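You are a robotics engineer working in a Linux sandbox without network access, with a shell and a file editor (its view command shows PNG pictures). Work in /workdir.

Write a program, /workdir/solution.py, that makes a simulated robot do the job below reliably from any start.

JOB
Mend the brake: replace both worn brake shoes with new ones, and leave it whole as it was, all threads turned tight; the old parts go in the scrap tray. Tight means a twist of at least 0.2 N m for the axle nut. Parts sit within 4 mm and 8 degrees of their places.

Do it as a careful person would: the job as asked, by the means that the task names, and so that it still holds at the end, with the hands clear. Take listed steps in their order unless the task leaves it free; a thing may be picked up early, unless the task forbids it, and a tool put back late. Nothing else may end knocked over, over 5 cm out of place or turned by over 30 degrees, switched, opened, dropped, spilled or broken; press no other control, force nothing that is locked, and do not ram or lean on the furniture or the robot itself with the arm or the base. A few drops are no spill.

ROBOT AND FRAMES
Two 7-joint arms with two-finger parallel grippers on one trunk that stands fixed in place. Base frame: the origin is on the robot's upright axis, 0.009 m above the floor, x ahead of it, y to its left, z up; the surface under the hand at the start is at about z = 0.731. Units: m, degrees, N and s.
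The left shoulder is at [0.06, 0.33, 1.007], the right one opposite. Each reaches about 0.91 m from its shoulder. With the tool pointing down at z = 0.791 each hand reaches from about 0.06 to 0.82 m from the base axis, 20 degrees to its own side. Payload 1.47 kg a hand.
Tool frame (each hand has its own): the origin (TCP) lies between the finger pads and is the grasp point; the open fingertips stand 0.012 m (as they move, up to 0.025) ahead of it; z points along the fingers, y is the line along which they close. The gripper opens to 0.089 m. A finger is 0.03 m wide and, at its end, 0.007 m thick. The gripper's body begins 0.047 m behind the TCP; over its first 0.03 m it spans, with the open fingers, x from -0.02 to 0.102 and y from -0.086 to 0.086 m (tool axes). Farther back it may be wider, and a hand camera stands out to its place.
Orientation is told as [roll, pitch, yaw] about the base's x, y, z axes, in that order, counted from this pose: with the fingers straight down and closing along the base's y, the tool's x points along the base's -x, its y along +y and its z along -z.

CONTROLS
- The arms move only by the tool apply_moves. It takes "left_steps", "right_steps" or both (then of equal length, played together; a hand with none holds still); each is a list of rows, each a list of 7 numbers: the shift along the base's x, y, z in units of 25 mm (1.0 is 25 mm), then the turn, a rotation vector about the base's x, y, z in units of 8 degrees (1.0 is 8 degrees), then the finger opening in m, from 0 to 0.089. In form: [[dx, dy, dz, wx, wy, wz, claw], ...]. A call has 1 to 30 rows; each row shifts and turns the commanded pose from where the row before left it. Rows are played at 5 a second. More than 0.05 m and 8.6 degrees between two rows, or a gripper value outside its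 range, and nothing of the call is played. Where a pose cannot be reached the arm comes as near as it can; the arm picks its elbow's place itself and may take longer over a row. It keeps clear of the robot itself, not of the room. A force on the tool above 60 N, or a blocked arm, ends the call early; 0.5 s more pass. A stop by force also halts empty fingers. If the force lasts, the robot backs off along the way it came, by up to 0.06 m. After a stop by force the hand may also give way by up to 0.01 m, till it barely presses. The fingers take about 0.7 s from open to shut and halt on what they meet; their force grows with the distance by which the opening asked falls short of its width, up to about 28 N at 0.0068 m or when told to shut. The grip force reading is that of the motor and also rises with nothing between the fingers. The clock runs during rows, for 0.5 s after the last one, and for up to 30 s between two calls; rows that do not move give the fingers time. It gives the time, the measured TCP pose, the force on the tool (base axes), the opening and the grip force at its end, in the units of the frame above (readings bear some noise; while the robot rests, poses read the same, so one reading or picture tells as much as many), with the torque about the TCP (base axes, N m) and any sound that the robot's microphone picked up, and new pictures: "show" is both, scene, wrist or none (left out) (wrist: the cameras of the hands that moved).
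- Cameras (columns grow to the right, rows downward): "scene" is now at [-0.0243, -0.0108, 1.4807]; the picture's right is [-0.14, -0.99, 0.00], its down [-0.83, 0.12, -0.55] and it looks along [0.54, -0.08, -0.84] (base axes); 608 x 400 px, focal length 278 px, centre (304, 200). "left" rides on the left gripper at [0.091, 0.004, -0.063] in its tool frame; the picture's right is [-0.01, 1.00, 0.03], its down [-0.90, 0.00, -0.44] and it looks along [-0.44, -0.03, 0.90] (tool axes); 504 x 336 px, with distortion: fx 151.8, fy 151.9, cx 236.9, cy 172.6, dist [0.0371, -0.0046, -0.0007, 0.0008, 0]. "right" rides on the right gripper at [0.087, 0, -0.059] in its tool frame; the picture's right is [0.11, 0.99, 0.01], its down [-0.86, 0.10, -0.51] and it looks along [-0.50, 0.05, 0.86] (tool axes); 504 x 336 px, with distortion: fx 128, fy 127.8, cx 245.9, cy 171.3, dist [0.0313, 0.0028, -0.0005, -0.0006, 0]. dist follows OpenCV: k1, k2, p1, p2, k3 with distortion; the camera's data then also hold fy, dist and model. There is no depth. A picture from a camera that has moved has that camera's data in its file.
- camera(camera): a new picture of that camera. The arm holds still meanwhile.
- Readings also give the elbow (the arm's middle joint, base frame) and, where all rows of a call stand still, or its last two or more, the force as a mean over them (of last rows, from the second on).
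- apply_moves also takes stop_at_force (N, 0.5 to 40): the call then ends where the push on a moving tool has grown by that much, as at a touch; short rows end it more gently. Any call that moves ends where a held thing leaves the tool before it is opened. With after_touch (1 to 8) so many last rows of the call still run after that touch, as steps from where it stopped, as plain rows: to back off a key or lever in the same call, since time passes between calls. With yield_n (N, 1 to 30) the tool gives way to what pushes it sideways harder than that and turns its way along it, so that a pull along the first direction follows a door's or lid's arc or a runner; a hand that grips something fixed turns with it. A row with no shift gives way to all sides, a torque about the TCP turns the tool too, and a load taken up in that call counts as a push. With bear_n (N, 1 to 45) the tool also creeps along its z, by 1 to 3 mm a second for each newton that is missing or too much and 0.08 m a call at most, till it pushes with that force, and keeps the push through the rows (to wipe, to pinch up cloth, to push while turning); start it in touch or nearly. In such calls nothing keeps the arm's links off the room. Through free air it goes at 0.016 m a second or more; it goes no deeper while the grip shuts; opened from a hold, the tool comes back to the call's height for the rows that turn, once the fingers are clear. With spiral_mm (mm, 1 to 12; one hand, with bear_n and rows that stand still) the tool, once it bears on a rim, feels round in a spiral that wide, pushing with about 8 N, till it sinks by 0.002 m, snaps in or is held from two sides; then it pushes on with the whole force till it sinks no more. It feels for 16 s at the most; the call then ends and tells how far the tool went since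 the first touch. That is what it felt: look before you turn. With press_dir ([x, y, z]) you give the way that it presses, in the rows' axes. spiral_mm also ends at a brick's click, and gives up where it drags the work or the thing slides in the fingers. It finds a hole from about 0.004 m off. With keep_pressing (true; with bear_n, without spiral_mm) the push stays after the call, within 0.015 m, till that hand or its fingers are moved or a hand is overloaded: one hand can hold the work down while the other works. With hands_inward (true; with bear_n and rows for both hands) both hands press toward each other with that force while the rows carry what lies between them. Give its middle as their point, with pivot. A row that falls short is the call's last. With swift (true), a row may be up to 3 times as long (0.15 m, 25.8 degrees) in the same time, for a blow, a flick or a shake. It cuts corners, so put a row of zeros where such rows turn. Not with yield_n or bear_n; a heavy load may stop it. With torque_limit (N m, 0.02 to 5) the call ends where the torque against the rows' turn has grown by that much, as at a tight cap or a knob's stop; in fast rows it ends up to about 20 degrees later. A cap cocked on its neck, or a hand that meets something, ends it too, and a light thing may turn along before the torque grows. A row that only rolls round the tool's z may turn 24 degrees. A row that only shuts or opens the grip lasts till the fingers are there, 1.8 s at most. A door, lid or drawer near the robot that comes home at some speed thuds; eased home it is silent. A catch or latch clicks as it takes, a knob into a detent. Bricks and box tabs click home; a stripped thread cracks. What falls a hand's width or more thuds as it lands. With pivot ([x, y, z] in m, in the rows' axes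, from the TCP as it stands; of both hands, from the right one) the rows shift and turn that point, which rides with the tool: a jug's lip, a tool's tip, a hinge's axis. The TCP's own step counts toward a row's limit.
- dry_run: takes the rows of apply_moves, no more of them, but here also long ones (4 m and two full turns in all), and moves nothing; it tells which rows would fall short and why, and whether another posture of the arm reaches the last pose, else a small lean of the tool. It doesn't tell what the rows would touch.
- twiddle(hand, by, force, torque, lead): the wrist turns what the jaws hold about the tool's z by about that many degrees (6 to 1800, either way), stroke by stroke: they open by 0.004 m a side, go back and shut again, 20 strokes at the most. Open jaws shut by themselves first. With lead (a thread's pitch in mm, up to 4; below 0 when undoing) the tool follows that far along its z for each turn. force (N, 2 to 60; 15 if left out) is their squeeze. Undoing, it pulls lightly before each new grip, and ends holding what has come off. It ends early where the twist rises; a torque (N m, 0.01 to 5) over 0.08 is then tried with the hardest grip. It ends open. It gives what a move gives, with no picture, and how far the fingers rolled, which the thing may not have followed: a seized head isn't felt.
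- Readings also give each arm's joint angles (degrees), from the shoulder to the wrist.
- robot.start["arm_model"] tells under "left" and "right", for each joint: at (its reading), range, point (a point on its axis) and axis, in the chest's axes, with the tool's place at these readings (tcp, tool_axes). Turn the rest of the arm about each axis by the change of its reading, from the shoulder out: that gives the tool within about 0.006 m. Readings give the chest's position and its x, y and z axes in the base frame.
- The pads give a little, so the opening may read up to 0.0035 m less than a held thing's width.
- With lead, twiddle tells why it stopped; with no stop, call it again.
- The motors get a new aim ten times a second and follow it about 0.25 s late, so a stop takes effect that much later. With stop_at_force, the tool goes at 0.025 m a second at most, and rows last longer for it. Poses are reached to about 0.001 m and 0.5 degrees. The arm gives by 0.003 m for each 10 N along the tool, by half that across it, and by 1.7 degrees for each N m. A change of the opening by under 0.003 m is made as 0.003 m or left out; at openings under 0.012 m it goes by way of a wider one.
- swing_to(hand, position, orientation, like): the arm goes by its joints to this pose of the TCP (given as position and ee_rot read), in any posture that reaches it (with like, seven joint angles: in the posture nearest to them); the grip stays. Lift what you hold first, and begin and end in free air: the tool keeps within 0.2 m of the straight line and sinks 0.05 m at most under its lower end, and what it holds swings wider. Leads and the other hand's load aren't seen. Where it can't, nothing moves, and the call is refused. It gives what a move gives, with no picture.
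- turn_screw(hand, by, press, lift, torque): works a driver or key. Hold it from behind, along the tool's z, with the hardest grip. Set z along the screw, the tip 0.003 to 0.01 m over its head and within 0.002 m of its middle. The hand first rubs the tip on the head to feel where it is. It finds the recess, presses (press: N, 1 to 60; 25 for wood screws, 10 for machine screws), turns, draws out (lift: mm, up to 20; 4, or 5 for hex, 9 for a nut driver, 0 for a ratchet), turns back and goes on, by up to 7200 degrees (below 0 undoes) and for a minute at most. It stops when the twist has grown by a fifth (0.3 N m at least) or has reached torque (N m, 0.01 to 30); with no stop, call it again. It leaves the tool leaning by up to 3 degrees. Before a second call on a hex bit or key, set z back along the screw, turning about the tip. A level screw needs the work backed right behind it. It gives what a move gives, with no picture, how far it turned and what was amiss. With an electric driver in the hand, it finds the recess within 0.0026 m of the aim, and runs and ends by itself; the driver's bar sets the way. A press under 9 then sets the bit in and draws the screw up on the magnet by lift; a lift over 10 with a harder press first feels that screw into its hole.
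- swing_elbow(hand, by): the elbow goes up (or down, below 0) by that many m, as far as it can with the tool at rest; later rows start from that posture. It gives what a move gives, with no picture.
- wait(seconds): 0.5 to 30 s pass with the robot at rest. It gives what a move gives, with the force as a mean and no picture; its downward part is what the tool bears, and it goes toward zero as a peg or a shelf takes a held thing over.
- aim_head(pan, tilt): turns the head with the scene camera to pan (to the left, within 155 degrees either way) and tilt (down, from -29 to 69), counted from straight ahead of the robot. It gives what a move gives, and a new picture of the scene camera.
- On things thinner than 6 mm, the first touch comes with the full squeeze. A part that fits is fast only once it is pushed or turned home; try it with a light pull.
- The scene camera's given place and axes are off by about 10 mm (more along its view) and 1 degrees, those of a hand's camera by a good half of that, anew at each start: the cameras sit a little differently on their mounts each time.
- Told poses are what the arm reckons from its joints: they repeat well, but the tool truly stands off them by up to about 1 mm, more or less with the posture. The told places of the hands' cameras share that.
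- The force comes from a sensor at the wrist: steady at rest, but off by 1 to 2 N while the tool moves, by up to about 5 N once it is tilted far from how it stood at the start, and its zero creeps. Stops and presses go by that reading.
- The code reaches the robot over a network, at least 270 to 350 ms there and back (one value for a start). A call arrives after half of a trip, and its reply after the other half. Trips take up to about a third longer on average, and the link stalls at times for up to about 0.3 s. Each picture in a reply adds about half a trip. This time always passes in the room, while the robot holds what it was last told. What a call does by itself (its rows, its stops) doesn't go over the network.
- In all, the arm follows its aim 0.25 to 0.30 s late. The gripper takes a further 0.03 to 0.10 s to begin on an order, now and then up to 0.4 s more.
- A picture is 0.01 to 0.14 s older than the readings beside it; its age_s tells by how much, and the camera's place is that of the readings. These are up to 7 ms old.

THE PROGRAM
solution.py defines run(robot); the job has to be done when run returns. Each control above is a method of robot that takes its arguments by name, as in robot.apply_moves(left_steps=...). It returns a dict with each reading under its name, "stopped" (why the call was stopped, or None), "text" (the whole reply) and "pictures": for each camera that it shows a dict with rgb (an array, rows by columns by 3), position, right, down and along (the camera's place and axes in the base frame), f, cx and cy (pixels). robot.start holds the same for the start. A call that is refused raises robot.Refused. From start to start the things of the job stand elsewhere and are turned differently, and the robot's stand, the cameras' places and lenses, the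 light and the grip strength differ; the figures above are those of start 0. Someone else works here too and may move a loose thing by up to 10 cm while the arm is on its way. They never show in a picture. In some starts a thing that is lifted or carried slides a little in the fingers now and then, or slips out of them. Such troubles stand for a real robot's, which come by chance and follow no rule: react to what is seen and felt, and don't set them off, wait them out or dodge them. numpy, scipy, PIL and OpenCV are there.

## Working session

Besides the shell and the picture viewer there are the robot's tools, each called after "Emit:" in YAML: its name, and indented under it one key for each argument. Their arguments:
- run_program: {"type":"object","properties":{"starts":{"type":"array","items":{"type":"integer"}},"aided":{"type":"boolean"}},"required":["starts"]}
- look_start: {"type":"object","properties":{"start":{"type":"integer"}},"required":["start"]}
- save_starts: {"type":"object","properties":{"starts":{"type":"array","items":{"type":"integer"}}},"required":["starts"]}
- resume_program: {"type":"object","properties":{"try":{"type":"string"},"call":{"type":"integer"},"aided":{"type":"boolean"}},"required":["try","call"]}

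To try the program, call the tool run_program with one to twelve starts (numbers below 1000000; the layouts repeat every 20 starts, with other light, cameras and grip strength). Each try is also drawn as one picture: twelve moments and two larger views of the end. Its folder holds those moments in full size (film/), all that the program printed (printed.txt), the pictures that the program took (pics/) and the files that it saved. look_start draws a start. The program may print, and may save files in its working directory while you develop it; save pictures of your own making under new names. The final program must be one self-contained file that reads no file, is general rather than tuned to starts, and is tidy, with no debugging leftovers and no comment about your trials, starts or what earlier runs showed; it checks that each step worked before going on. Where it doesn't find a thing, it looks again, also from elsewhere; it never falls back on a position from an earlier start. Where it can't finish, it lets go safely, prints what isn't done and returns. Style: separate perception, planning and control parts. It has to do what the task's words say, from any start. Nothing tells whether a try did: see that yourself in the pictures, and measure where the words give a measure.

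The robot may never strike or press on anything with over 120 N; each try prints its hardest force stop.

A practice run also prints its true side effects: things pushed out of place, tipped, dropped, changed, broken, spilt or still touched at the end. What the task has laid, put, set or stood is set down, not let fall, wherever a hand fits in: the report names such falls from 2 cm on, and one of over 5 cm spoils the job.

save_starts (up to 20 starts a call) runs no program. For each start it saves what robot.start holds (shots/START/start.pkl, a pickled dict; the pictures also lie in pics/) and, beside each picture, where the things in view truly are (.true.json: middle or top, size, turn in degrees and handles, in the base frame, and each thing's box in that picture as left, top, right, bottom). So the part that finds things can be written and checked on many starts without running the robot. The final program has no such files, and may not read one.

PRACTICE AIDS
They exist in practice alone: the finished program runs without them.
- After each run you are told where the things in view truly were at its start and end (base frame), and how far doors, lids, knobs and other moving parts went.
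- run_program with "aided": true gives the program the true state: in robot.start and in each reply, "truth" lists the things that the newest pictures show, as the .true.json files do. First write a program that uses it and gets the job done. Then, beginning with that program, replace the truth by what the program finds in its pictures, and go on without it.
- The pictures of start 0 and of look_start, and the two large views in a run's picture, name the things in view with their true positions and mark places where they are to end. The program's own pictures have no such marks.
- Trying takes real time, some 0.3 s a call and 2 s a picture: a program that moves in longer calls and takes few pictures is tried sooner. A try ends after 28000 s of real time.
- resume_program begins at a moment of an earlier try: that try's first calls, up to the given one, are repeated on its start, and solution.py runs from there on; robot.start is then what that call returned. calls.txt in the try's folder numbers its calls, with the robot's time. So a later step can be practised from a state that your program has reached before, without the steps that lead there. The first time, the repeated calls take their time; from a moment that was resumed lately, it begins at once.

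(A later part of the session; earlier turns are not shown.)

View /workdir/dev/m.png

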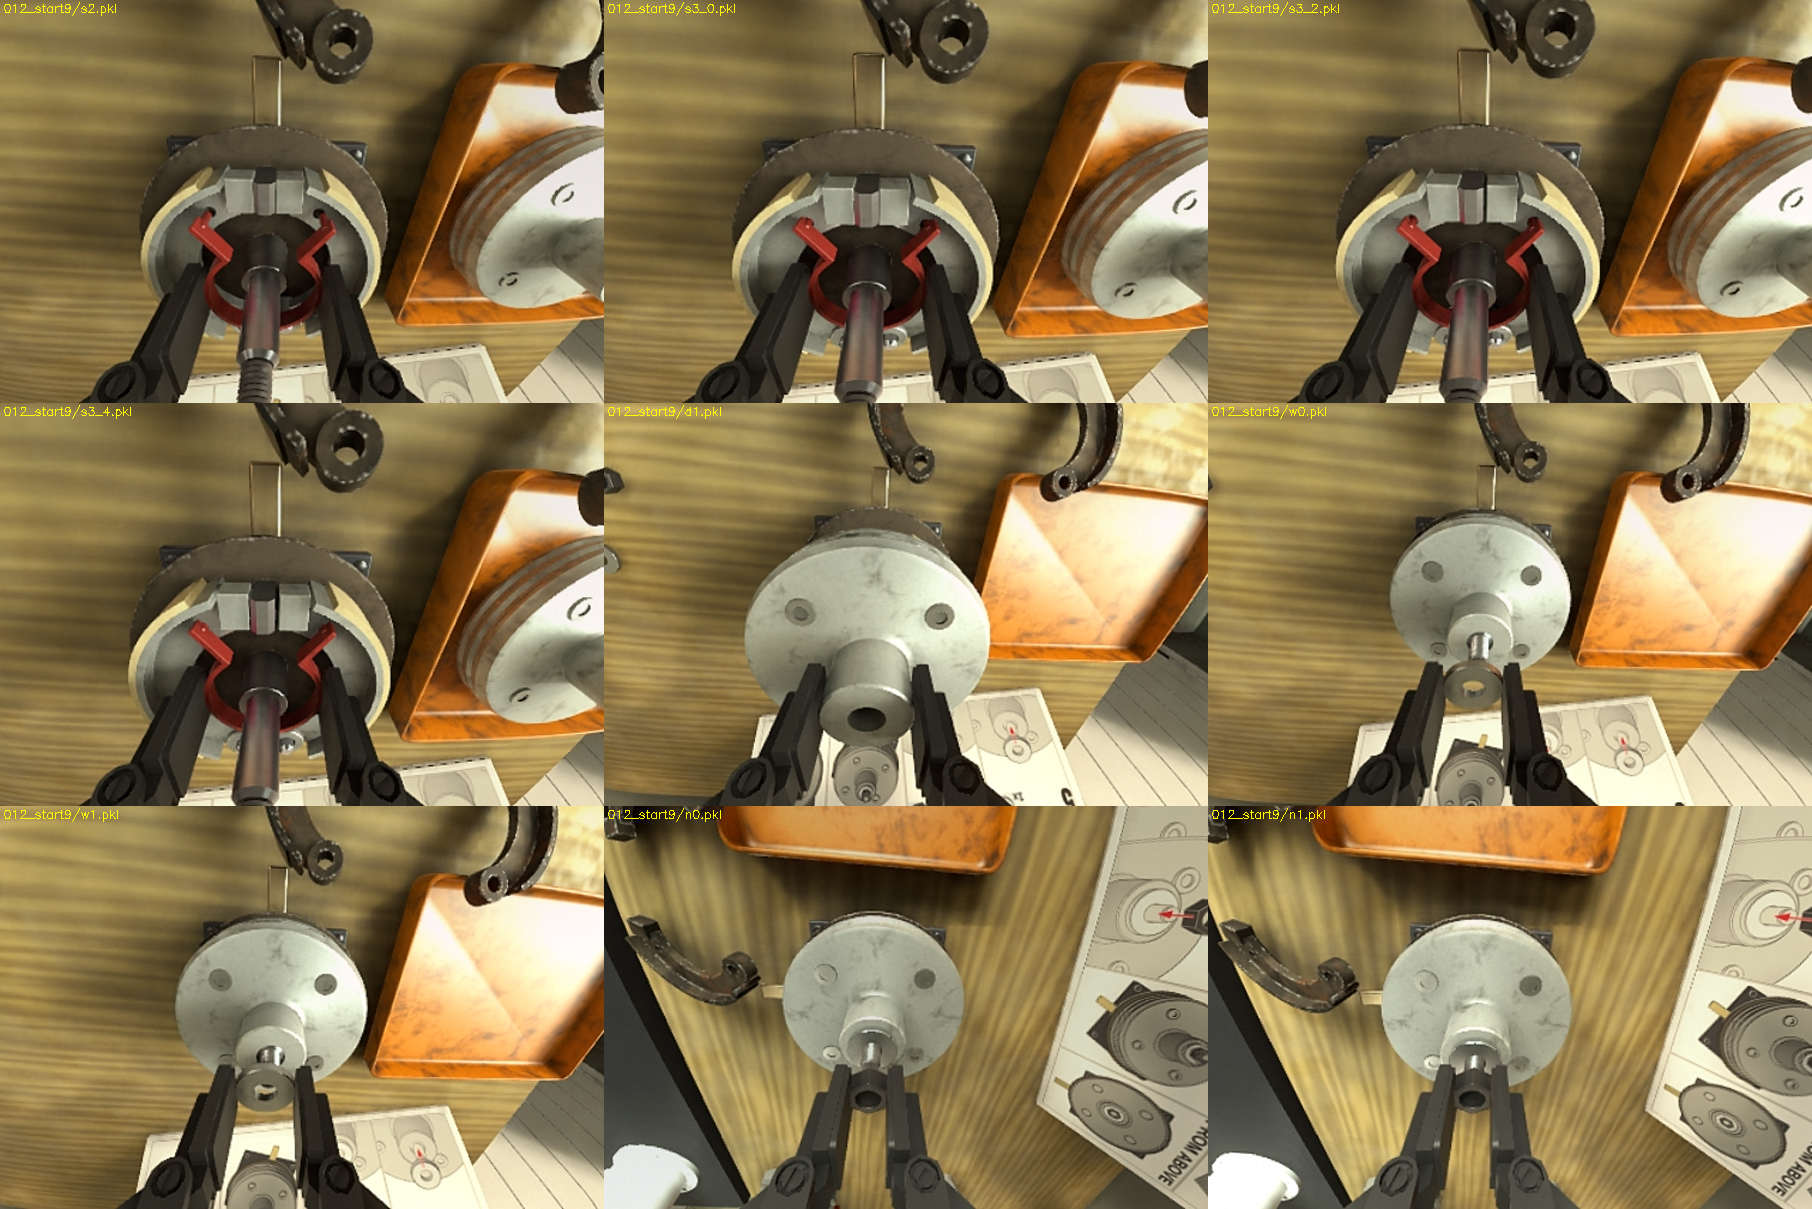

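```bash
cd /workdir && ls -la . dev runs shots | head -120 && cat dev/base.py && cat dev/vis0.py
```

```text
.:
total 36
drwxr-xr-x  7 agent agent 4096 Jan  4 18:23 .
drwxr-xr-x 22 root  root  4096 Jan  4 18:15 ..
drwxr-xr-x  2 agent agent 4096 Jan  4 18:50 dev
drwxr-xr-x  2 agent agent 4096 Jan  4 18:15 pics
drwxr-xr-x 11 agent agent 4096 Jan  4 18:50 runs
drwxr-xr-x 28 agent agent 4096 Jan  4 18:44 shots
-rw-r--r--  1 agent agent 7028 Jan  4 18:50 solution.py
drwxr-xr-x  3 agent agent 4096 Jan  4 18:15 start0

dev:
total 10488
drwxr-xr-x 2 agent agent    4096 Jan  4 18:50 .
drwxr-xr-x 7 agent agent    4096 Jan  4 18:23 ..
-rw-r--r-- 1 agent agent    4678 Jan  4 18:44 base.py
-rw-r--r-- 1 agent agent     567 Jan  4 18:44 kin.py
-rw-r--r-- 1 agent agent     807 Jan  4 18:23 list.py
-rw-r--r-- 1 agent agent 3138390 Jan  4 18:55 m.png
-rw-r--r-- 1 agent agent     745 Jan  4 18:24 mont.py
-rw-r--r-- 1 agent agent 2276983 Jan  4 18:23 scenes0.png
-rw-r--r-- 1 agent agent 2237613 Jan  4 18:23 scenes12.png
-rw-r--r-- 1 agent agent  701112 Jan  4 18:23 scenes18.png
-rw-r--r-- 1 agent agent 2290193 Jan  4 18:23 scenes6.png
-rw-r--r-- 1 agent agent     964 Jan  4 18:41 t1.py
-rw-r--r-- 1 agent agent    1711 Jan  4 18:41 t2.py
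-rw-r--r-- 1 agent agent    1082 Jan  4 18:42 t3.py
-rw-r--r-- 1 agent agent    1028 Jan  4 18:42 t4.py
-rw-r--r-- 1 agent agent    3365 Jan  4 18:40 vis0.py
-rw-r--r-- 1 agent agent    1117 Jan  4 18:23 x1.py
-rw-r--r-- 1 agent agent     849 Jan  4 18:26 x2.py
-rw-r--r-- 1 agent agent    2001 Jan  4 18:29 x3.py
-rw-r--r-- 1 agent agent    1783 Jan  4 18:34 x4.py
-rw-r--r-- 1 agent agent    2132 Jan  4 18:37 x5.py
-rw-r--r-- 1 agent agent     828 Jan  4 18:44 x6.py
-rw-r--r-- 1 agent agent    2004 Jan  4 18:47 x7.py
-rw-r--r-- 1 agent agent    2350 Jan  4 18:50 x8.py

runs:
total 44
drwxr-xr-x 11 agent agent 4096 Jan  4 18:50 .
drwxr-xr-x  7 agent agent 4096 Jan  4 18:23 ..
drwxr-xr-x  3 agent agent 4096 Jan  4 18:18 002_start1
drwxr-xr-x  4 agent agent 4096 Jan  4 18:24 004_start9
drwxr-xr-x  4 agent agent 4096 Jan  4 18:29 005_start9
drwxr-xr-x  4 agent agent 4096 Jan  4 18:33 006_start9
drwxr-xr-x  4 agent agent 4096 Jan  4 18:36 007_start9
drwxr-xr-x  4 agent agent 4096 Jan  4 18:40 008_start9
drwxr-xr-x  3 agent agent 4096 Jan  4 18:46 010_start9
drwxr-xr-x  4 agent agent 4096 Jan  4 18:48 011_start9
drwxr-xr-x  4 agent agent 4096 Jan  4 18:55 012_start9

shots:
total 112
drwxr-xr-x 28 agent agent 4096 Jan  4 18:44 .
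drwxr-xr-x  7 agent agent 4096 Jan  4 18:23 ..
drwxr-xr-x  3 agent agent 4096 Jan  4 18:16 0
drwxr-xr-x  3 agent agent 4096 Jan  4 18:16 1
drwxr-xr-x  3 agent agent 4096 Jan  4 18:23 10
drwxr-xr-x  3 agent agent 4096 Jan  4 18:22 11
drwxr-xr-x  3 agent agent 4096 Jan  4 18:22 12
drwxr-xr-x  3 agent agent 4096 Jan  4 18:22 13
drwxr-xr-x  3 agent agent 4096 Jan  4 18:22 14
drwxr-xr-x  3 agent agent 4096 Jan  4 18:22 15
drwxr-xr-x  3 agent agent 4096 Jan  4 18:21 16
drwxr-xr-x  3 agent agent 4096 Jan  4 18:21 17
drwxr-xr-x  3 agent agent 4096 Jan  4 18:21 18
drwxr-xr-x  3 agent agent 4096 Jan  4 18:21 19
drwxr-xr-x  3 agent agent 4096 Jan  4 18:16 2
drwxr-xr-x  3 agent agent 4096 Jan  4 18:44 20
drwxr-xr-x  3 agent agent 4096 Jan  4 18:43 28
drwxr-xr-x  3 agent agent 4096 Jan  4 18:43 29
drwxr-xr-x  3 agent agent 4096 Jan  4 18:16 3
drwxr-xr-x  3 agent agent 4096 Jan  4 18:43 38
drwxr-xr-x  3 agent agent 4096 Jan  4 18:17 4
drwxr-xr-x  3 agent agent 4096 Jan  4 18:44 48
drwxr-xr-x  3 agent agent 4096 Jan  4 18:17 5
drwxr-xr-x  3 agent agent 4096 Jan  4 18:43 58
drwxr-xr-x  3 agent agent 4096 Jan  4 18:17 6
drwxr-xr-x  3 agent agent 4096 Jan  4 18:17 7
drwxr-xr-x  3 agent agent 4096 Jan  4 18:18 8
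drwxr-xr-x  3 agent agent 4096 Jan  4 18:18 9
import pickle
import numpy as np
import cv2
from scipy.spatial.transform import Rotation as Rot

R0 = np.diag([-1.0, 1.0, -1.0])
def ori(roll=0, pitch=0, yaw=0):
    return Rot.from_euler('xyz', [roll, pitch, yaw], degrees=True).as_matrix() @ R0

class Arm:
    def __init__(s, robot, side):
        s.robot, s.side = robot, side
        s.take(robot.start)
        s.claw = min(0.089, s.width)
        if s.r[side+'_finger_force'] > 3: s.claw = 0.0
    def take(s, r):
        s.r = r
        s.p = np.array(r[s.side+'_position']); s.R = ori(*r[s.side+'_ee_rot'])
        s.width = r[s.side+'_gripper_width']; s.F = np.array(r[s.side+'_force']); s.T = np.array(r[s.side+'_torque'])
        return r
    def say(s, tag=''):
        r = s.r; k = s.side
        print(tag, 't', r['time_s'], 'p', r[k+'_position'], 'rot', r[k+'_ee_rot'], 'F', r[k+'_force'], 'T', r[k+'_torque'], 'w', s.width, 'gf', r[k+'_finger_force'], 'q', r[k+'_joint angles'], 'stop', r['stopped'])
        known = ('time_s','left_','right_','chest','head pan')
        for l in r['text'].split('\n'):
            if not l.startswith(known): print('     |', l[:400])
    def rows(s, rows, **kw):
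        return s.take(s.robot.apply_moves(**{s.side+'_steps': [[float(v) for v in r] for r in rows]}, **kw))
    def go(s, p=None, R=None, claw=None, step=0.04, turn=8, still=0, **kw):
        p = s.p if p is None else np.array(p, float); R = s.R if R is None else R
        if claw is not None: s.claw = claw
        d = p - s.p; w = Rot.from_matrix(R @ s.R.T).as_rotvec(degrees=True)
        n = int(max(1, np.ceil(np.linalg.norm(d)/step), np.ceil(np.linalg.norm(w)/turn)))
        rows = [[*(d/n/0.025), *(w/n/8), s.claw]]*n + [[0]*6+[s.claw]]*still
        for i in range(0, len(rows), 30):
            r = s.rows(rows[i:i+30], **kw)
            if r['stopped']: break
        return r
    def grip(s, w):
        s.claw = w
        return s.rows([[0]*6+[w]]*2)
    def shot(s, name):
        r = s.robot.camera(camera=s.side)
        pickle.dump(r, open(name+'.pkl', 'wb'))
        return r
def truth(r, name):
    return [t for t in r['truth'] if t['name'] == name]
def fk(m, q):
    T = np.eye(4)
    for i in range(7):
        ax = np.array(m['axis'][i]); pt = np.array(m['point'][i])
        R = Rot.from_rotvec(ax*np.radians(q[i]-m['at'][i])).as_matrix(); S = np.eye(4); S[:3,:3] = R; S[:3,3] = pt-R@pt; T = T@S
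    return T[:3,:3]@m['tcp']+T[:3,3]+[0,0,1.007], T[:3,:3]@np.array(m['tool_axes']).T
def ik(m, side, p, R):
    from scipy.optimize import least_squares
    sg = 1 if side=='right' else -1
    az = np.degrees(np.arctan2(p[1]+sg*0.33, p[0]-0.06)); yaw = np.degrees(np.arctan2(-R[0,1], R[1,1]))
    q0 = np.array([sg*az, 20, 0, 110, 0, 50, (sg*(az-yaw)+360)%360-180])
    def f(q):
        P, Q = fk(m, q); return np.r_[(P-p)*1000, Rot.from_matrix(Q@R.T).as_rotvec(degrees=True), q[2]]
    return least_squares(f, q0).x
def swing(a, p, R):
    q = ik(ARM[a.side], a.side, np.array(p), R)
    e = Rot.from_matrix(R@R0.T).as_euler('xyz', degrees=True)
    a.take(a.robot.swing_to(hand=a.side, position=[float(v) for v in p], orientation=e.tolist(), like=q.tolist())); print('want', q.round(1))
ARM = {'left': {'at': [71.5, -28.69, -39.79, 115.93, -17.94, 87.04, -143.64], 'range': [[-175.0, 175.0], [-116.0, 118.0], [-175.0, 175.0], [-3.0, 181.0], [-175.0, 175.0], [-95.0, 178.0], [-175.0, 175.0]], 'point': [[0.06, 0.33, 0.0], [0.06, 0.33, 0.0], [0.0154, 0.4634, 0.257], [0.0584, 0.4405, 0.2764], [0.3513, 0.255, 0.3323], [0.3513, 0.255, 0.3323], [0.4125, 0.21, 0.2352]], 'axis': [[0.0, 0.0, -1.0], [0.9483, 0.3174, 0.0], [0.1524, -0.4553, -0.8772], [0.5505, 0.7762, -0.3073], [-0.8048, 0.5913, 0.0519], [0.5921, 0.8059, 0.0003], [0.0001, -0.0004, 1.0]], 'slides': [False, False, False, False, False, False, False], 'tcp': [0.4125, 0.2101, 0.0854], 'tool_axes': [[-1.0, -0.0009, 0.0001], [-0.0009, 1.0, 0.0004], [-0.0001, 0.0004, -1.0]]}, 'right': {'at': [62.77, -26.37, -23.32, 111.41, -10.16, 92.94, -138.94], 'range': [[-175.0, 175.0], [-116.0, 118.0], [-175.0, 175.0], [-3.0, 181.0], [-175.0, 175.0], [-95.0, 178.0], [-175.0, 175.0]], 'point': [[0.06, -0.33, 0.0], [0.06, -0.33, 0.0], [0.0004, -0.4457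, 0.2625], [0.0387, -0.4168, 0.2839], [0.3023, -0.2049, 0.3781], [0.3023, -0.2049, 0.3781], [0.3597, -0.1548, 0.2812]], 'axis': [[0.0, 0.0, 1.0], [-0.8892, 0.4576, 0.0], [-0.2032, -0.3949, 0.8959], [-0.6542, 0.7356, 0.1758], [0.7524, 0.6566, 0.0527], [-0.6575, 0.7535, -0.0003], [0.0012, 0.0007, -1.0]], 'slides': [False, False, False, False, False, False, False], 'tcp': [0.3599, -0.1547, 0.1315], 'tool_axes': [[-1.0, -0.0009, -0.0012], [-0.0009, 1.0, 0.0007], [0.0012, 0.0007, -1.0]]}}
import pickle, numpy as np, cv2, itertools
from scipy.spatial.transform import Rotation as Rot
from scipy.optimize import least_squares
class V:
    def __init__(s, f, delta=np.zeros(6)):
        r=pickle.load(open(f,'rb')); p=list(r['pictures'].values())[0]; s.r=r
        s.rgb=p['rgb']; s.K=np.array([[p['f'],0,p['cx']],[0,p.get('fy',p['f']),p['cy']],[0,0,1.]]); s.dist=np.array(p.get('dist',np.zeros(5)),float)
        s.R0=np.stack([p['right'],p['down'],p['along']],1); u,_,vt=np.linalg.svd(s.R0); s.R0=u@vt; s.p0=np.array(p['position']); s.set(delta)
    def set(s,d):
        s.R=s.R0@Rot.from_rotvec(d[3:6]).as_matrix(); s.p=s.p0+s.R0@d[:3]
    def bearing(s,px):
        n=cv2.undistortPointsIter(np.asarray(px,float).reshape(-1,1,2),s.K,s.dist,None,None,(3,50,1e-9)).reshape(-1,2)
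        b=np.c_[n,np.ones(len(n))]; return b/np.linalg.norm(b,axis=1,keepdims=True)
    def project(s,P):
        c=(np.asarray(P).reshape(-1,3)-s.p)@s.R
        return cv2.projectPoints(c,np.zeros(3),np.zeros(3),s.K,s.dist)[0].reshape(-1,2)
    def onz(s,px,z):
        d=s.bearing(px)@s.R.T; return s.p+d*((z-s.p[2])/d[:,2:])
    def ortho(s,c,z,half,res,yaw=0):
        n=int(2*half/res); g=(np.arange(n)-n/2+.5)*res; U,W=np.meshgrid(g,-g)
        cs,sn=np.cos(np.radians(yaw)),np.sin(np.radians(yaw))
        P=np.stack([c[0]+cs*U-sn*W,c[1]+sn*U+cs*W,np.full_like(U,z)],-1).reshape(-1,3)
        q=(P-s.p)@s.R; x,y=q[:,0]/q[:,2],q[:,1]/q[:,2]; r2=x*x+y*y; k1,k2,p1,p2,k3=s.dist; k=1+k1*r2+k2*r2*r2
        u=(x*k+2*p1*x*y+p2*(r2+2*x*x))*s.K[0,0]+s.K[0,2]; v=(y*k+p1*(r2+2*y*y)+2*p2*x*y)*s.K[1,1]+s.K[1,2]
        return cv2.remap(s.rgb,u.reshape(n,n).astype('f4'),v.reshape(n,n).astype('f4'),cv2.INTER_CUBIC)
def calib(vs):
    sift=cv2.SIFT_create(contrastThreshold=0.01, enable_precise_upscale=True)
    for v in vs:
        k,v.de=sift.detectAndCompute(cv2.cvtColor(v.rgb,cv2.COLOR_RGB2GRAY),None); v.px=np.array([a.pt for a in k]); v.b=v.bearing(v.px); v.sz=np.array([a.size for a in k])
    M=[]
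    for a,b in itertools.combinations(vs,2):
        if np.linalg.norm(a.p0-b.p0)<0.02: continue
        m=[x for x,y in cv2.BFMatcher().knnMatch(a.de,b.de,k=2) if x.distance<0.75*y.distance]
        i=np.array([x.queryIdx for x in m]); j=np.array([x.trainIdx for x in m])
        ok=np.linalg.norm(a.px[i]-b.px[j],axis=1)>4
        M.append((a,b,a.b[i[ok]],b.b[j[ok]]))
    def res(d):
        for v in vs: v.set(d)
        out=[]
        for a,b,x,y in M:
            x=x@a.R.T; y=y@b.R.T; t=b.p-a.p
            n1=np.cross(t,x); n2=np.cross(t,y)
            out.append((n1*y).sum(1)/np.sqrt((n1**2).sum(1)+(n2**2).sum(1)))
        return np.concatenate(out)*vs[0].K[0,0]
    d=np.zeros(6)
    for sc in (3,1,0.3):
        o=least_squares(res,d,loss='cauchy',f_scale=sc,x_scale=0.01); d=o.x
    r=res(d); inl=abs(r)<0.8
    cov=np.linalg.inv(o.jac.T@o.jac)*r[inl].std()**2
    print(inl.sum(),len(r),r[inl].std().round(3),(d*1000).round(2),(np.sqrt(np.diag(cov))*1000).round(2))
    return d
if __name__=='__main__':
    calib([V(f'runs/008_start9/in{i}.pkl') for i in range(6)])
    calib([V(f'runs/006_start9/in{i}.pkl') for i in range(5)])
    calib([V(f'runs/004_start9/{n}.pkl') for n in 'leaf leaf1 leaf2 drum drum2 shoeA shoeA2 shoeB'.split()])
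    calib([V(f'runs/008_start9/in{i}.pkl') for i in range(6)]+[V(f'runs/006_start9/in{i}.pkl') for i in range(5)])
```

```bash
cd /workdir && for i in 3 4 5 6 7 8; do echo "#### x$i"; cat dev/x$i.py; done; cat dev/mont.py; cat dev/t3.py
```

```text
#### x3
def run(robot):
    a = Arm(robot, 'right'); b = Arm(robot, 'left')
    a.take(robot.twiddle(hand='right', by=-1440, force=30, lead=-1.7)); a.say('tw')
    r=a.shot('nut'); print(truth(r,'axle nut'))
    a.claw = 0
    a.go(a.p+[0,0,0.03], step=0.005, stop_at_force=10); a.say('lift')
    r=a.shot('nutup'); print(truth(r,'axle nut'))
    a.go([0.40,-0.2,0.92], ori())
    a.go([0.32,-0.23,0.775]); a.go([0.32,-0.23,0.75], step=0.002, stop_at_force=3); a.say('down')
    a.grip(0.045); a.go(a.p+[0,0,0.16])
    a.go([0.401,-0.002,0.92]); r=a.shot('wash0')
    a.go([0.401,-0.002,0.8555]); a.say(); a.grip(0); a.say('washer'); r=a.shot('wash1')
    a.go(a.p+[0,0,0.03], step=0.005, stop_at_force=10); a.say('lift'); r=a.shot('wash2'); print(r['truth'])
    a.go([0.40,-0.2,0.92], ori())
    a.go([0.39,-0.27,0.775]); a.go([0.39,-0.27,0.75], step=0.002, stop_at_force=3); a.say('down')
    a.grip(0.05); a.go(a.p+[0,0,0.16], claw=0.06)
    a.go([0.401,-0.002,0.92]); r=a.shot('drum0')
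    a.go([0.401,-0.002,0.835]); a.say(); a.grip(0); a.say('drum'); r=a.shot('drum1')
    a.go(a.p+[0,0,0.1], step=0.005, stop_at_force=20); a.say('lift'); r=a.shot('drum2'); print(r['truth'])
    a.go([0.396,0.2,0.94]); a.say()
    a.go([0.396,0.2,0.82]); a.go([0.396,0.2,0.79], step=0.002, stop_at_force=6); a.say('down')
    a.grip(0.07); a.go(a.p+[0,0,0.14], claw=0.089)
    c = a.shot('x')['pictures']['right']
    off = a.R.T @ (c['position'] - a.p); al = a.R.T @ c['along']
    def look(t, dist, R, name):
        p = np.array(t) - dist * (R @ al) - R @ off
        a.go([p[0],p[1],max(p[2],0.92)], R); a.go(p); a.say(name); r = a.shot(name); a.go([p[0],p[1],max(p[2],0.92)]); return r
    r = look([0.401,-0.002,0.79], 0.17, ori(0,25,0), 'in0'); print(r['truth'])
    r = look([0.401,-0.002,0.79], 0.19, ori(0,0,0), 'in1')
    r = look([0.401,-0.002,0.79], 0.19, ori(0,-25,0), 'in2')
    r = look([0.401,-0.002,0.79], 0.19, ori(0,-25,-90), 'in3')
    r = look([0.401,-0.002,0.79], 0.19, ori(0,-15,-180), 'in4')
#### x4
def run(robot):
    a = Arm(robot, 'right'); b = Arm(robot, 'left')
    c = a.shot('x')['pictures']['right']
    off = a.R.T @ (c['position'] - a.p); al = a.R.T @ c['along']
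    def look(t, dist, R, name):
        p = np.array(t) - dist * (R @ al) - R @ off
        a.go([p[0],p[1],max(p[2],0.92)], R); a.go(p); r = a.shot(name); a.go([p[0],p[1],max(p[2],0.92)]); return r
    S='horseshoe return spring'
    a.go([0.402,-0.002,0.92], ori(0,0,-1), claw=0.066)
    a.go([0.402,-0.002,0.825]); a.shot('sp0')
    a.go([0.402,-0.002,0.80], step=0.001, stop_at_force=3); a.say('touch')
    a.go([0.402,-0.002,a.p[2]+0.0035]); a.grip(0); a.say('grip'); r=a.shot('sp1'); print(truth(r,S))
    for i in range(10):
        a.rows([[0,0,0.04,0,0,0,0]]+[[0]*7]*2); a.say('up')
    r=a.shot('sp2'); print(truth(r,S))
    a.go([0.402,-0.002,0.90], step=0.01); r=a.shot('sp3'); print(truth(r,S))
    a.go([0.50,-0.14,0.90]); a.go([0.50,-0.14,0.785]); a.shot('sp4'); a.go([0.50,-0.14,0.76], step=0.001, stop_at_force=2); a.say('down')
    a.grip(0.07); r=a.shot('sp5'); print(truth(r,S)); a.go([0.50,-0.14,0.90])
    look([0.50,-0.14,0.745], 0.115, ori(0,25,0), 'sp6')
    look([0.401,-0.002,0.79], 0.14, ori(0,25,0), 'in0')
    a.go([0.401,-0.055,0.92], ori(0,0,-1), claw=0.016)
    a.go([0.400,-0.055,0.83]); a.shot('sh0')
    a.go([0.400,-0.055,0.80], step=0.001, stop_at_force=3); a.say('touch'); a.shot('sh1')
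    pickle.dump(robot.camera(camera='scene'), open('scene.pkl','wb'))
    a.go(a.p+[0,0,0.001]); a.grip(0); a.say('grip'); r=a.shot('sh2'); print(truth(r,'worn brake shoe'))
    for i in range(6):
        a.rows([[0,0,0.12,0,0,0,0]]+[[0]*7]*2); a.say('up')
    a.go([a.p[0],a.p[1],0.90], step=0.005, stop_at_force=15); a.say('up'); r=a.shot('sh3'); print(truth(r,'worn brake shoe'))
#### x5
def run(robot):
    a = Arm(robot, 'right'); b = Arm(robot, 'left')
    c = a.shot('x')['pictures']['right']
    off = a.R.T @ (c['position'] - a.p); al = a.R.T @ c['along']
    def look(t, dist, R, name):
        p = np.array(t) - dist * (R @ al) - R @ off
        a.go([p[0],p[1],max(p[2],0.92)], R); a.go(p); a.say(name); r = a.shot(name); a.go([p[0],p[1],max(p[2],0.92)]); return r
    a.go([0.40,-0.1,0.95], claw=0.089)
    a.take(robot.swing_elbow(hand='right', by=0.1)); a.say('elbow')
    b.go([0.52,0.0,1.02], ori(0,0,0)); b.say('left')
    R = ori(0,-55,0); p = np.array([0.52,0,1.05]) - 0.17*(R@al) - R@off
    a.go(p, R); a.say()
    for w in (0.089,0.04,0.012):
        b.grip(w); b.say(); r=a.shot('gr%d'%(w*1000))
    b.go([0.3,0.45,1.1])
    a.go([0.40,-0.1,0.95], ori())
    for k,(y,ty) in enumerate(((-0.057,-0.33),(0.053,0.33))):
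        R = ori(0,25,-1)
        tip = R @ np.array([0,0,0.0257])
        a.go(np.array([0.401,y,0.90])-tip, R, claw=0.016)
        a.go(np.array([0.401,y,0.805])-tip, step=0.01, stop_at_force=3); a.say()
        a.go(np.array([0.401,y,0.77])-tip, step=0.001, stop_at_force=3); a.say('touch'); print('tip',a.p+tip); a.shot('sh%d_1'%k)
        a.go(a.p+[0,0,0.001]); a.grip(0); a.say('grip'); r=a.shot('sh%d_2'%k); print(truth(r,'worn brake shoe'))
        for i in range(3):
            a.rows([[0,0,0.12,0,0,0,0]]+[[0]*7]*2); a.say('up')
        a.go([a.p[0],a.p[1],0.92], step=0.005, stop_at_force=15); a.say('up'); r=a.shot('sh%d_3'%k); print(truth(r,'worn brake shoe'))
        tx,ty = ((0.27,0.0),(0.27,0.16))[k]
        a.go([tx,ty,0.92]); a.go([tx,ty,0.80]); a.go([tx,ty,0.76], step=0.002, stop_at_force=3); a.say('down'); a.grip(0.02); a.go([tx,ty,0.92], claw=0.02)
    a.grip(0.089)
    r = look([0.401,-0.002,0.78], 0.15, ori(0,25,0), 'in0'); print(r['truth'])
    r = look([0.401,-0.002,0.79], 0.17, ori(0,0,0), 'in1')
    r = look([0.401,-0.002,0.79], 0.16, ori(0,-30,0), 'in2')
    r = look([0.401,-0.002,0.79], 0.16, ori(0,-25,-50), 'in3')
    r = look([0.401,-0.002,0.79], 0.16, ori(0,-25,-180), 'in4')
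    r = look([0.401,-0.002,0.79], 0.15, ori(0,-35,-270), 'in5')
#### x6
def run(robot):
    print(robot.start.keys())
    a = Arm(robot, 'right'); b = Arm(robot, 'left')
    swing(a,[0.45,-0.15,0.93],ori(0,0,-90)); a.say('swing')
    for i in range(2): a.rows([[0]*6+[0.089]]); a.say('still')
    for i in range(10): a.rows([[0.008,0,0,0,0,0,0.089]]); a.say('dx .2')
    for i in range(6): a.rows([[-0.008,0,0,0,0,0,0.089]]); a.say('dx -.2')
    for i in range(6): a.rows([[0,0,0,0,0,0.025,0.089]]); a.say('yaw .2')
    for i in range(6): a.go([0.40,0.0,0.92],ori(0,0,-180)); a.say('go')
    for i in range(4): a.go([0.40,0.0,0.90],ori(0,0,-180)); a.say('down')
    swing(a,[0.45,-0.15,0.93],ori(0,0,0)); a.say('swing')
    swing(a,[0.45,-0.15,0.93],ori(0,0,60)); a.say('swing')
    swing(a,[0.70,-0.6,0.93],ori(0,0,-90)); a.say('swing')
    print(robot.dry_run(right_steps=[[0,0,1,0,0,0,0.089]]*4))
#### x7
def u(deg): return np.array([np.cos(np.radians(deg)), np.sin(np.radians(deg)), 0])
def run(robot):
    a = Arm(robot, 'right')
    N='new brake shoe'; S='horseshoe return spring'
    ax=np.array([0.4010,-0.0016,0]); by=-91; Z=np.array([0,0,1.])
    for k,(c,yw,sg) in enumerate((((0.532,-0.266,0),76,1),((0.31,-0.119,0),-65,-1))):
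        g=np.array(c)+0.0237*u(yw)
        h=yw+sg*90
        swing(a,g+Z*0.91,ori(0,0,h-180)); a.grip(0.026)
        a.go(g+Z*0.80); a.shot('p%d_0'%k)
        a.go(g+Z*0.77,step=0.002,stop_at_force=3); a.say('touch'); a.rows([[0,0,0.04,0,0,0,0.026]])
        a.grip(0); a.say('grip'); r=a.shot('p%d_1'%k); print(truth(r,N))
        a.go(a.p+Z*0.13); r=a.shot('p%d_2'%k); t=[t for t in truth(r,N) if t['centre'][2]>0.8][0]; print(t); a.say('up')
        eye=np.array(t['centre'])+(0.0117-0.0305)*u(t['yaw'])+0.0437*u(t['yaw']+sg*90); eye=a.R.T@(eye-a.p)
        pin=ax+sg*0.0117*u(by)+0.0437*u(by+90)
        want=by+(0 if sg>0 else 180)+sg*15
        R=Rot.from_euler('z',want-t['yaw'],degrees=True).as_matrix()@a.R
        p=pin-R@eye; p[2]=0
        swing(a,p+Z*0.92,R); a.say('over'); a.shot('p%d_3'%k)
        a.rows([[0,0,-0.8,0,0,0,0]]*4); a.say('hover'); r=a.shot('p%d_4'%k)
        for i in range(7):
            a.rows([[0,0,-0.04,0,0,0,0]]*5,stop_at_force=10); a.say('down')
            if a.r['stopped']: break
        r=a.shot('p%d_5'%k); print(truth(r,N))
        a.grip(0.017); a.say('open'); a.rows([[0,0,1,0,0,0,0.017]]*4); r=a.shot('p%d_6'%k); print(truth(r,N))
        R=ori(0,0,by+90); o=u(by)*sg
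        swing(a,ax+o*0.092+Z*0.92,R); a.grip(0.0)
        a.go(ax+o*0.092+Z*0.80)
        a.go(ax+o*0.06+Z*0.80,step=0.0012,stop_at_force=3); a.say('push'); r=a.shot('p%d_7'%k); print(truth(r,N))
        a.go(a.p+o*0.01); a.go(a.p+Z*0.12)
    swing(a,[0.4995,-0.139,0.92],ori(0,0,-1)); a.grip(0.07); a.go([0.4995,-0.139,0.7625]); a.grip(0); a.say('grip'); r=a.shot('s0'); print(truth(r,S))
    a.go(a.p+Z*0.15);  r=a.shot('s1'); print(truth(r,S)); a.say()
#### x8
def u(deg): return np.array([np.cos(np.radians(deg)), np.sin(np.radians(deg)), 0])
def run(robot):
    a = Arm(robot, 'right')
    N='new brake shoe'; S='horseshoe return spring'
    def tr(name,n): r=a.shot(name); print('   ',name,[(t['centre'],t['yaw'],t['tilt']) for t in truth(r,n)]); return truth(r,n)
    def by(d,n=1,**k): a.rows([[*(np.array(d)/n/0.025),0,0,0,a.claw]]*n,**k)
    ax=np.array([0.4010,-0.0016,0]); Z=np.array([0,0,1.]); o=u(89)
    a.go(ax+o*0.06+Z*0.80,step=0.001,stop_at_force=7); a.say('push'); tr('push',N)
    a.go(a.p+o*0.01); a.go(a.p+Z*0.12)
    R=ori(0,7,-1); tip=R@Z*0.0225
    swing(a,np.array([0.4990,-0.139,0.90])-tip,R); a.grip(0.07); by([0,0,0.7415-0.90],4); a.grip(0); a.say('grip'); tr('s0',S)
    by(Z*0.15,4); swing(a,ax+Z*0.92,ori(0,0,-1)); t=tr('s1',S)[0]; a.say()
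    by([0.3958-t['centre'][0],-0.0016-t['centre'][1],0.794-t['centre'][2]],6); a.say('hover'); tr('s2',S); z0=a.p[2]
    for i,d in enumerate(([0,0],[1,0],[2,0],[-1,0],[-2,0],[0,1],[0,2],[0,-1],[0,-2],[0,0])):
        d=np.r_[d,0]/1000; by(d); by(-Z*0.013,13,stop_at_force=4); a.say(str(d)); tr('s3_%d'%i,S)
        if i<9: by(Z*(z0-a.p[2]),3); by(-d)
    a.grip(0.066); tr('s4',S); by(Z*0.12,4)
    D='ribbed alloy drum'
    swing(a,[0.396,0.2,0.92],ori()); by(Z*(0.806-0.92),3); a.grip(0); by(Z*0.13,5); swing(a,ax+[0.002,0,0.93],ori()); tr('d0',D)
    for i in range(11):
        by(-Z*0.01,5,stop_at_force=15); a.say('drum')
        if i==2: tr('d1',D)
        if a.r['stopped']: break
    a.grip(0.06); tr('d2',D); by(Z*0.08,3)
    W='axle washer'
    swing(a,[0.39,-0.27,0.92],ori()); by(Z*(0.763-0.92),4); a.grip(0); a.say(); by(Z*0.15,5); swing(a,ax+[0.002,0,0.885],ori()); tr('w0',W)
    by(-Z*0.03,30,stop_at_force=5); a.say('washer'); tr('w1',W)
    if a.p[2]>0.86: by([-0.002,0,0.002]); by(-Z*0.03,30,stop_at_force=5); a.say('washer')
    a.grip(0.045); tr('w2',W); by(Z*0.06,3)
    W='axle nut'
    swing(a,[0.32,-0.231,0.92],ori(0,0,-59)); by(Z*(0.765-0.92),4); a.grip(0); a.say(); by(Z*0.15,5); swing(a,ax+[0.001,0,0.885],ori(0,0,-90)); tr('n0',W)
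    by(-Z*0.02,20,stop_at_force=4); a.say('nut'); tr('n1',W)
    for i in range(3):
        a.take(robot.twiddle(hand='right', by=(360,1800,1800)[i], force=30, lead=1.67, torque=0.4)); a.say('tw'); tr('n%d'%(i+2),W)
        if a.r['stopped']: break
    a.claw=0.04; by(Z*0.1,5)
import sys,pickle,cv2,numpy as np,glob
def load(f,cam=None):
    if f.endswith('.pkl'):
        r=pickle.load(open(f,'rb'))
        p=r['pictures'] if 'pictures' in r else {'a':r}
        return list(p.values())[0]['rgb'][:,:,::-1].copy()
    return cv2.imread(f)
if __name__=='__main__':
    sc=float(sys.argv[1]); nc=int(sys.argv[2]); fs=sys.argv[3:]
    ims=[]
    for f in fs:
        im=load(f); im=cv2.resize(im,(int(504*sc),int(336*sc)),interpolation=cv2.INTER_CUBIC if sc>1 else cv2.INTER_AREA)
        cv2.putText(im,'/'.join(f.split('/')[1:]),(3,12),0,0.4,(0,255,255),1); ims.append(im)
    while len(ims)%nc: ims.append(ims[0]*0)
    cv2.imwrite('/workdir/dev/m.png',np.vstack([np.hstack(ims[i:i+nc]) for i in range(0,len(ims),nc)]))
import sys; sys.path.insert(0,'dev')
from vis0 import *
d=np.array([1.9,-2.0,5.8,12.5,8.5,4.5])/1000
def grid(f,c,z,half,yaw,n=900,gam=1):
    res=2*half/n; im=V(f,d).ortho(c,z,half,res,yaw)[:,:,::-1].copy(); im=((im/255.)**gam*255).astype('u1'); o=im.copy()
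    for k in range(-int(half*100),int(half*100)+1):
        p=int(n/2+k*0.01/res); cv2.line(o,(p,0),(p,n),(255,255,0),1); cv2.line(o,(0,p),(n,p),(255,255,0),1)
    im=cv2.addWeighted(im,0.7,o,0.3,0)
    for k in range(-int(half*100),int(half*100)+1):
        p=int(n/2+k*0.01/res); cv2.putText(im,str(k*10),(p+2,12),0,0.4,(0,0,255)); cv2.putText(im,str(-k*10),(2,p-2),0,0.4,(0,0,255))
    return cv2.resize(im,(n,n))
if __name__=='__main__':
    a=grid('runs/004_start9/shoeA.pkl',(0.532,-0.266),0.7605,0.065,76)
    b=grid('runs/007_start9/in0.pkl',(0.401,-0.002),0.7925,0.075,-91,gam=0.55)
    c=grid('runs/008_start9/in0.pkl',(0.401,-0.002),0.7695,0.085,-91,gam=0.7)
    e=grid('runs/006_start9/in0.pkl',(0.401,-0.002),0.792,0.075,-91,gam=0.6)
    cv2.imwrite('dev/m.png',np.vstack([np.hstack([a,b]),np.hstack([c,e])]))
```

View /workdir/start0/pics/000_scene.png

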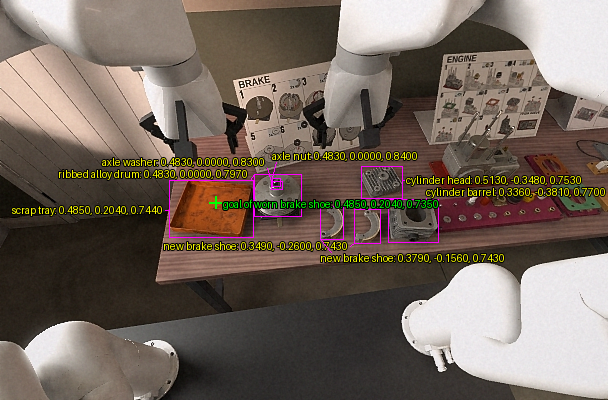

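```bash
cd /workdir && ls runs/004_start9 runs/005_start9 runs/006_start9 runs/011_start9 runs/012_start9 | tr '\n' ' '; python3 dev/mont.py 1 3 runs/004_start9/drum.pkl runs/004_start9/drum2.pkl runs/004_start9/shoeA.pkl runs/005_start9/fing89.pkl runs/005_start9/fing30.pkl runs/005_start9/nut0.pkl runs/006_start9/in0.pkl runs/006_start9/in1.pkl runs/006_start9/wash0.pkl runs/008_start9/in0.pkl runs/008_start9/in1.pkl runs/007_start9/sp6.pkl
```

```text
runs/004_start9: calls.txt drum.pkl drum2.pkl film film.png leaf.pkl leaf1.pkl leaf2.pkl pics printed.txt shoeA.pkl shoeA2.pkl shoeB.pkl solution.py  runs/005_start9: calls.txt film film.png fing0.pkl fing18.pkl fing30.pkl fing50.pkl fing89.pkl nut0.pkl nut1.pkl nut2.pkl nut3.pkl nut4.pkl nut5.pkl pics printed.txt solution.py  runs/006_start9: calls.txt drum0.pkl drum1.pkl drum2.pkl film film.png in0.pkl in1.pkl in2.pkl in3.pkl in4.pkl nut.pkl nutup.pkl pics printed.txt solution.py wash0.pkl wash1.pkl wash2.pkl x.pkl  runs/011_start9: calls.txt film film.png p0_0.pkl p0_1.pkl p0_2.pkl p0_3.pkl p0_4.pkl p0_5.pkl p0_6.pkl p0_7.pkl p1_0.pkl p1_1.pkl p1_2.pkl p1_3.pkl p1_4.pkl p1_5.pkl p1_6.pkl p1_7.pkl pics printed.txt s0.pkl s1.pkl solution.py  runs/012_start9: calls.txt d0.pkl d1.pkl d2.pkl film film.png n0.pkl n1.pkl n2.pkl n3.pkl n4.pkl pics printed.txt push.pkl s0.pkl s1.pkl s2.pkl s3_0.pkl s3_1.pkl s3_2.pkl s3_3.pkl s3_4.pkl s3_5.pkl s3_6.pkl s3_7.pkl s3_8.pkl s3_9.pkl s4.pkl solution.py w0.pkl w1.pkl w2.pkl 
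```

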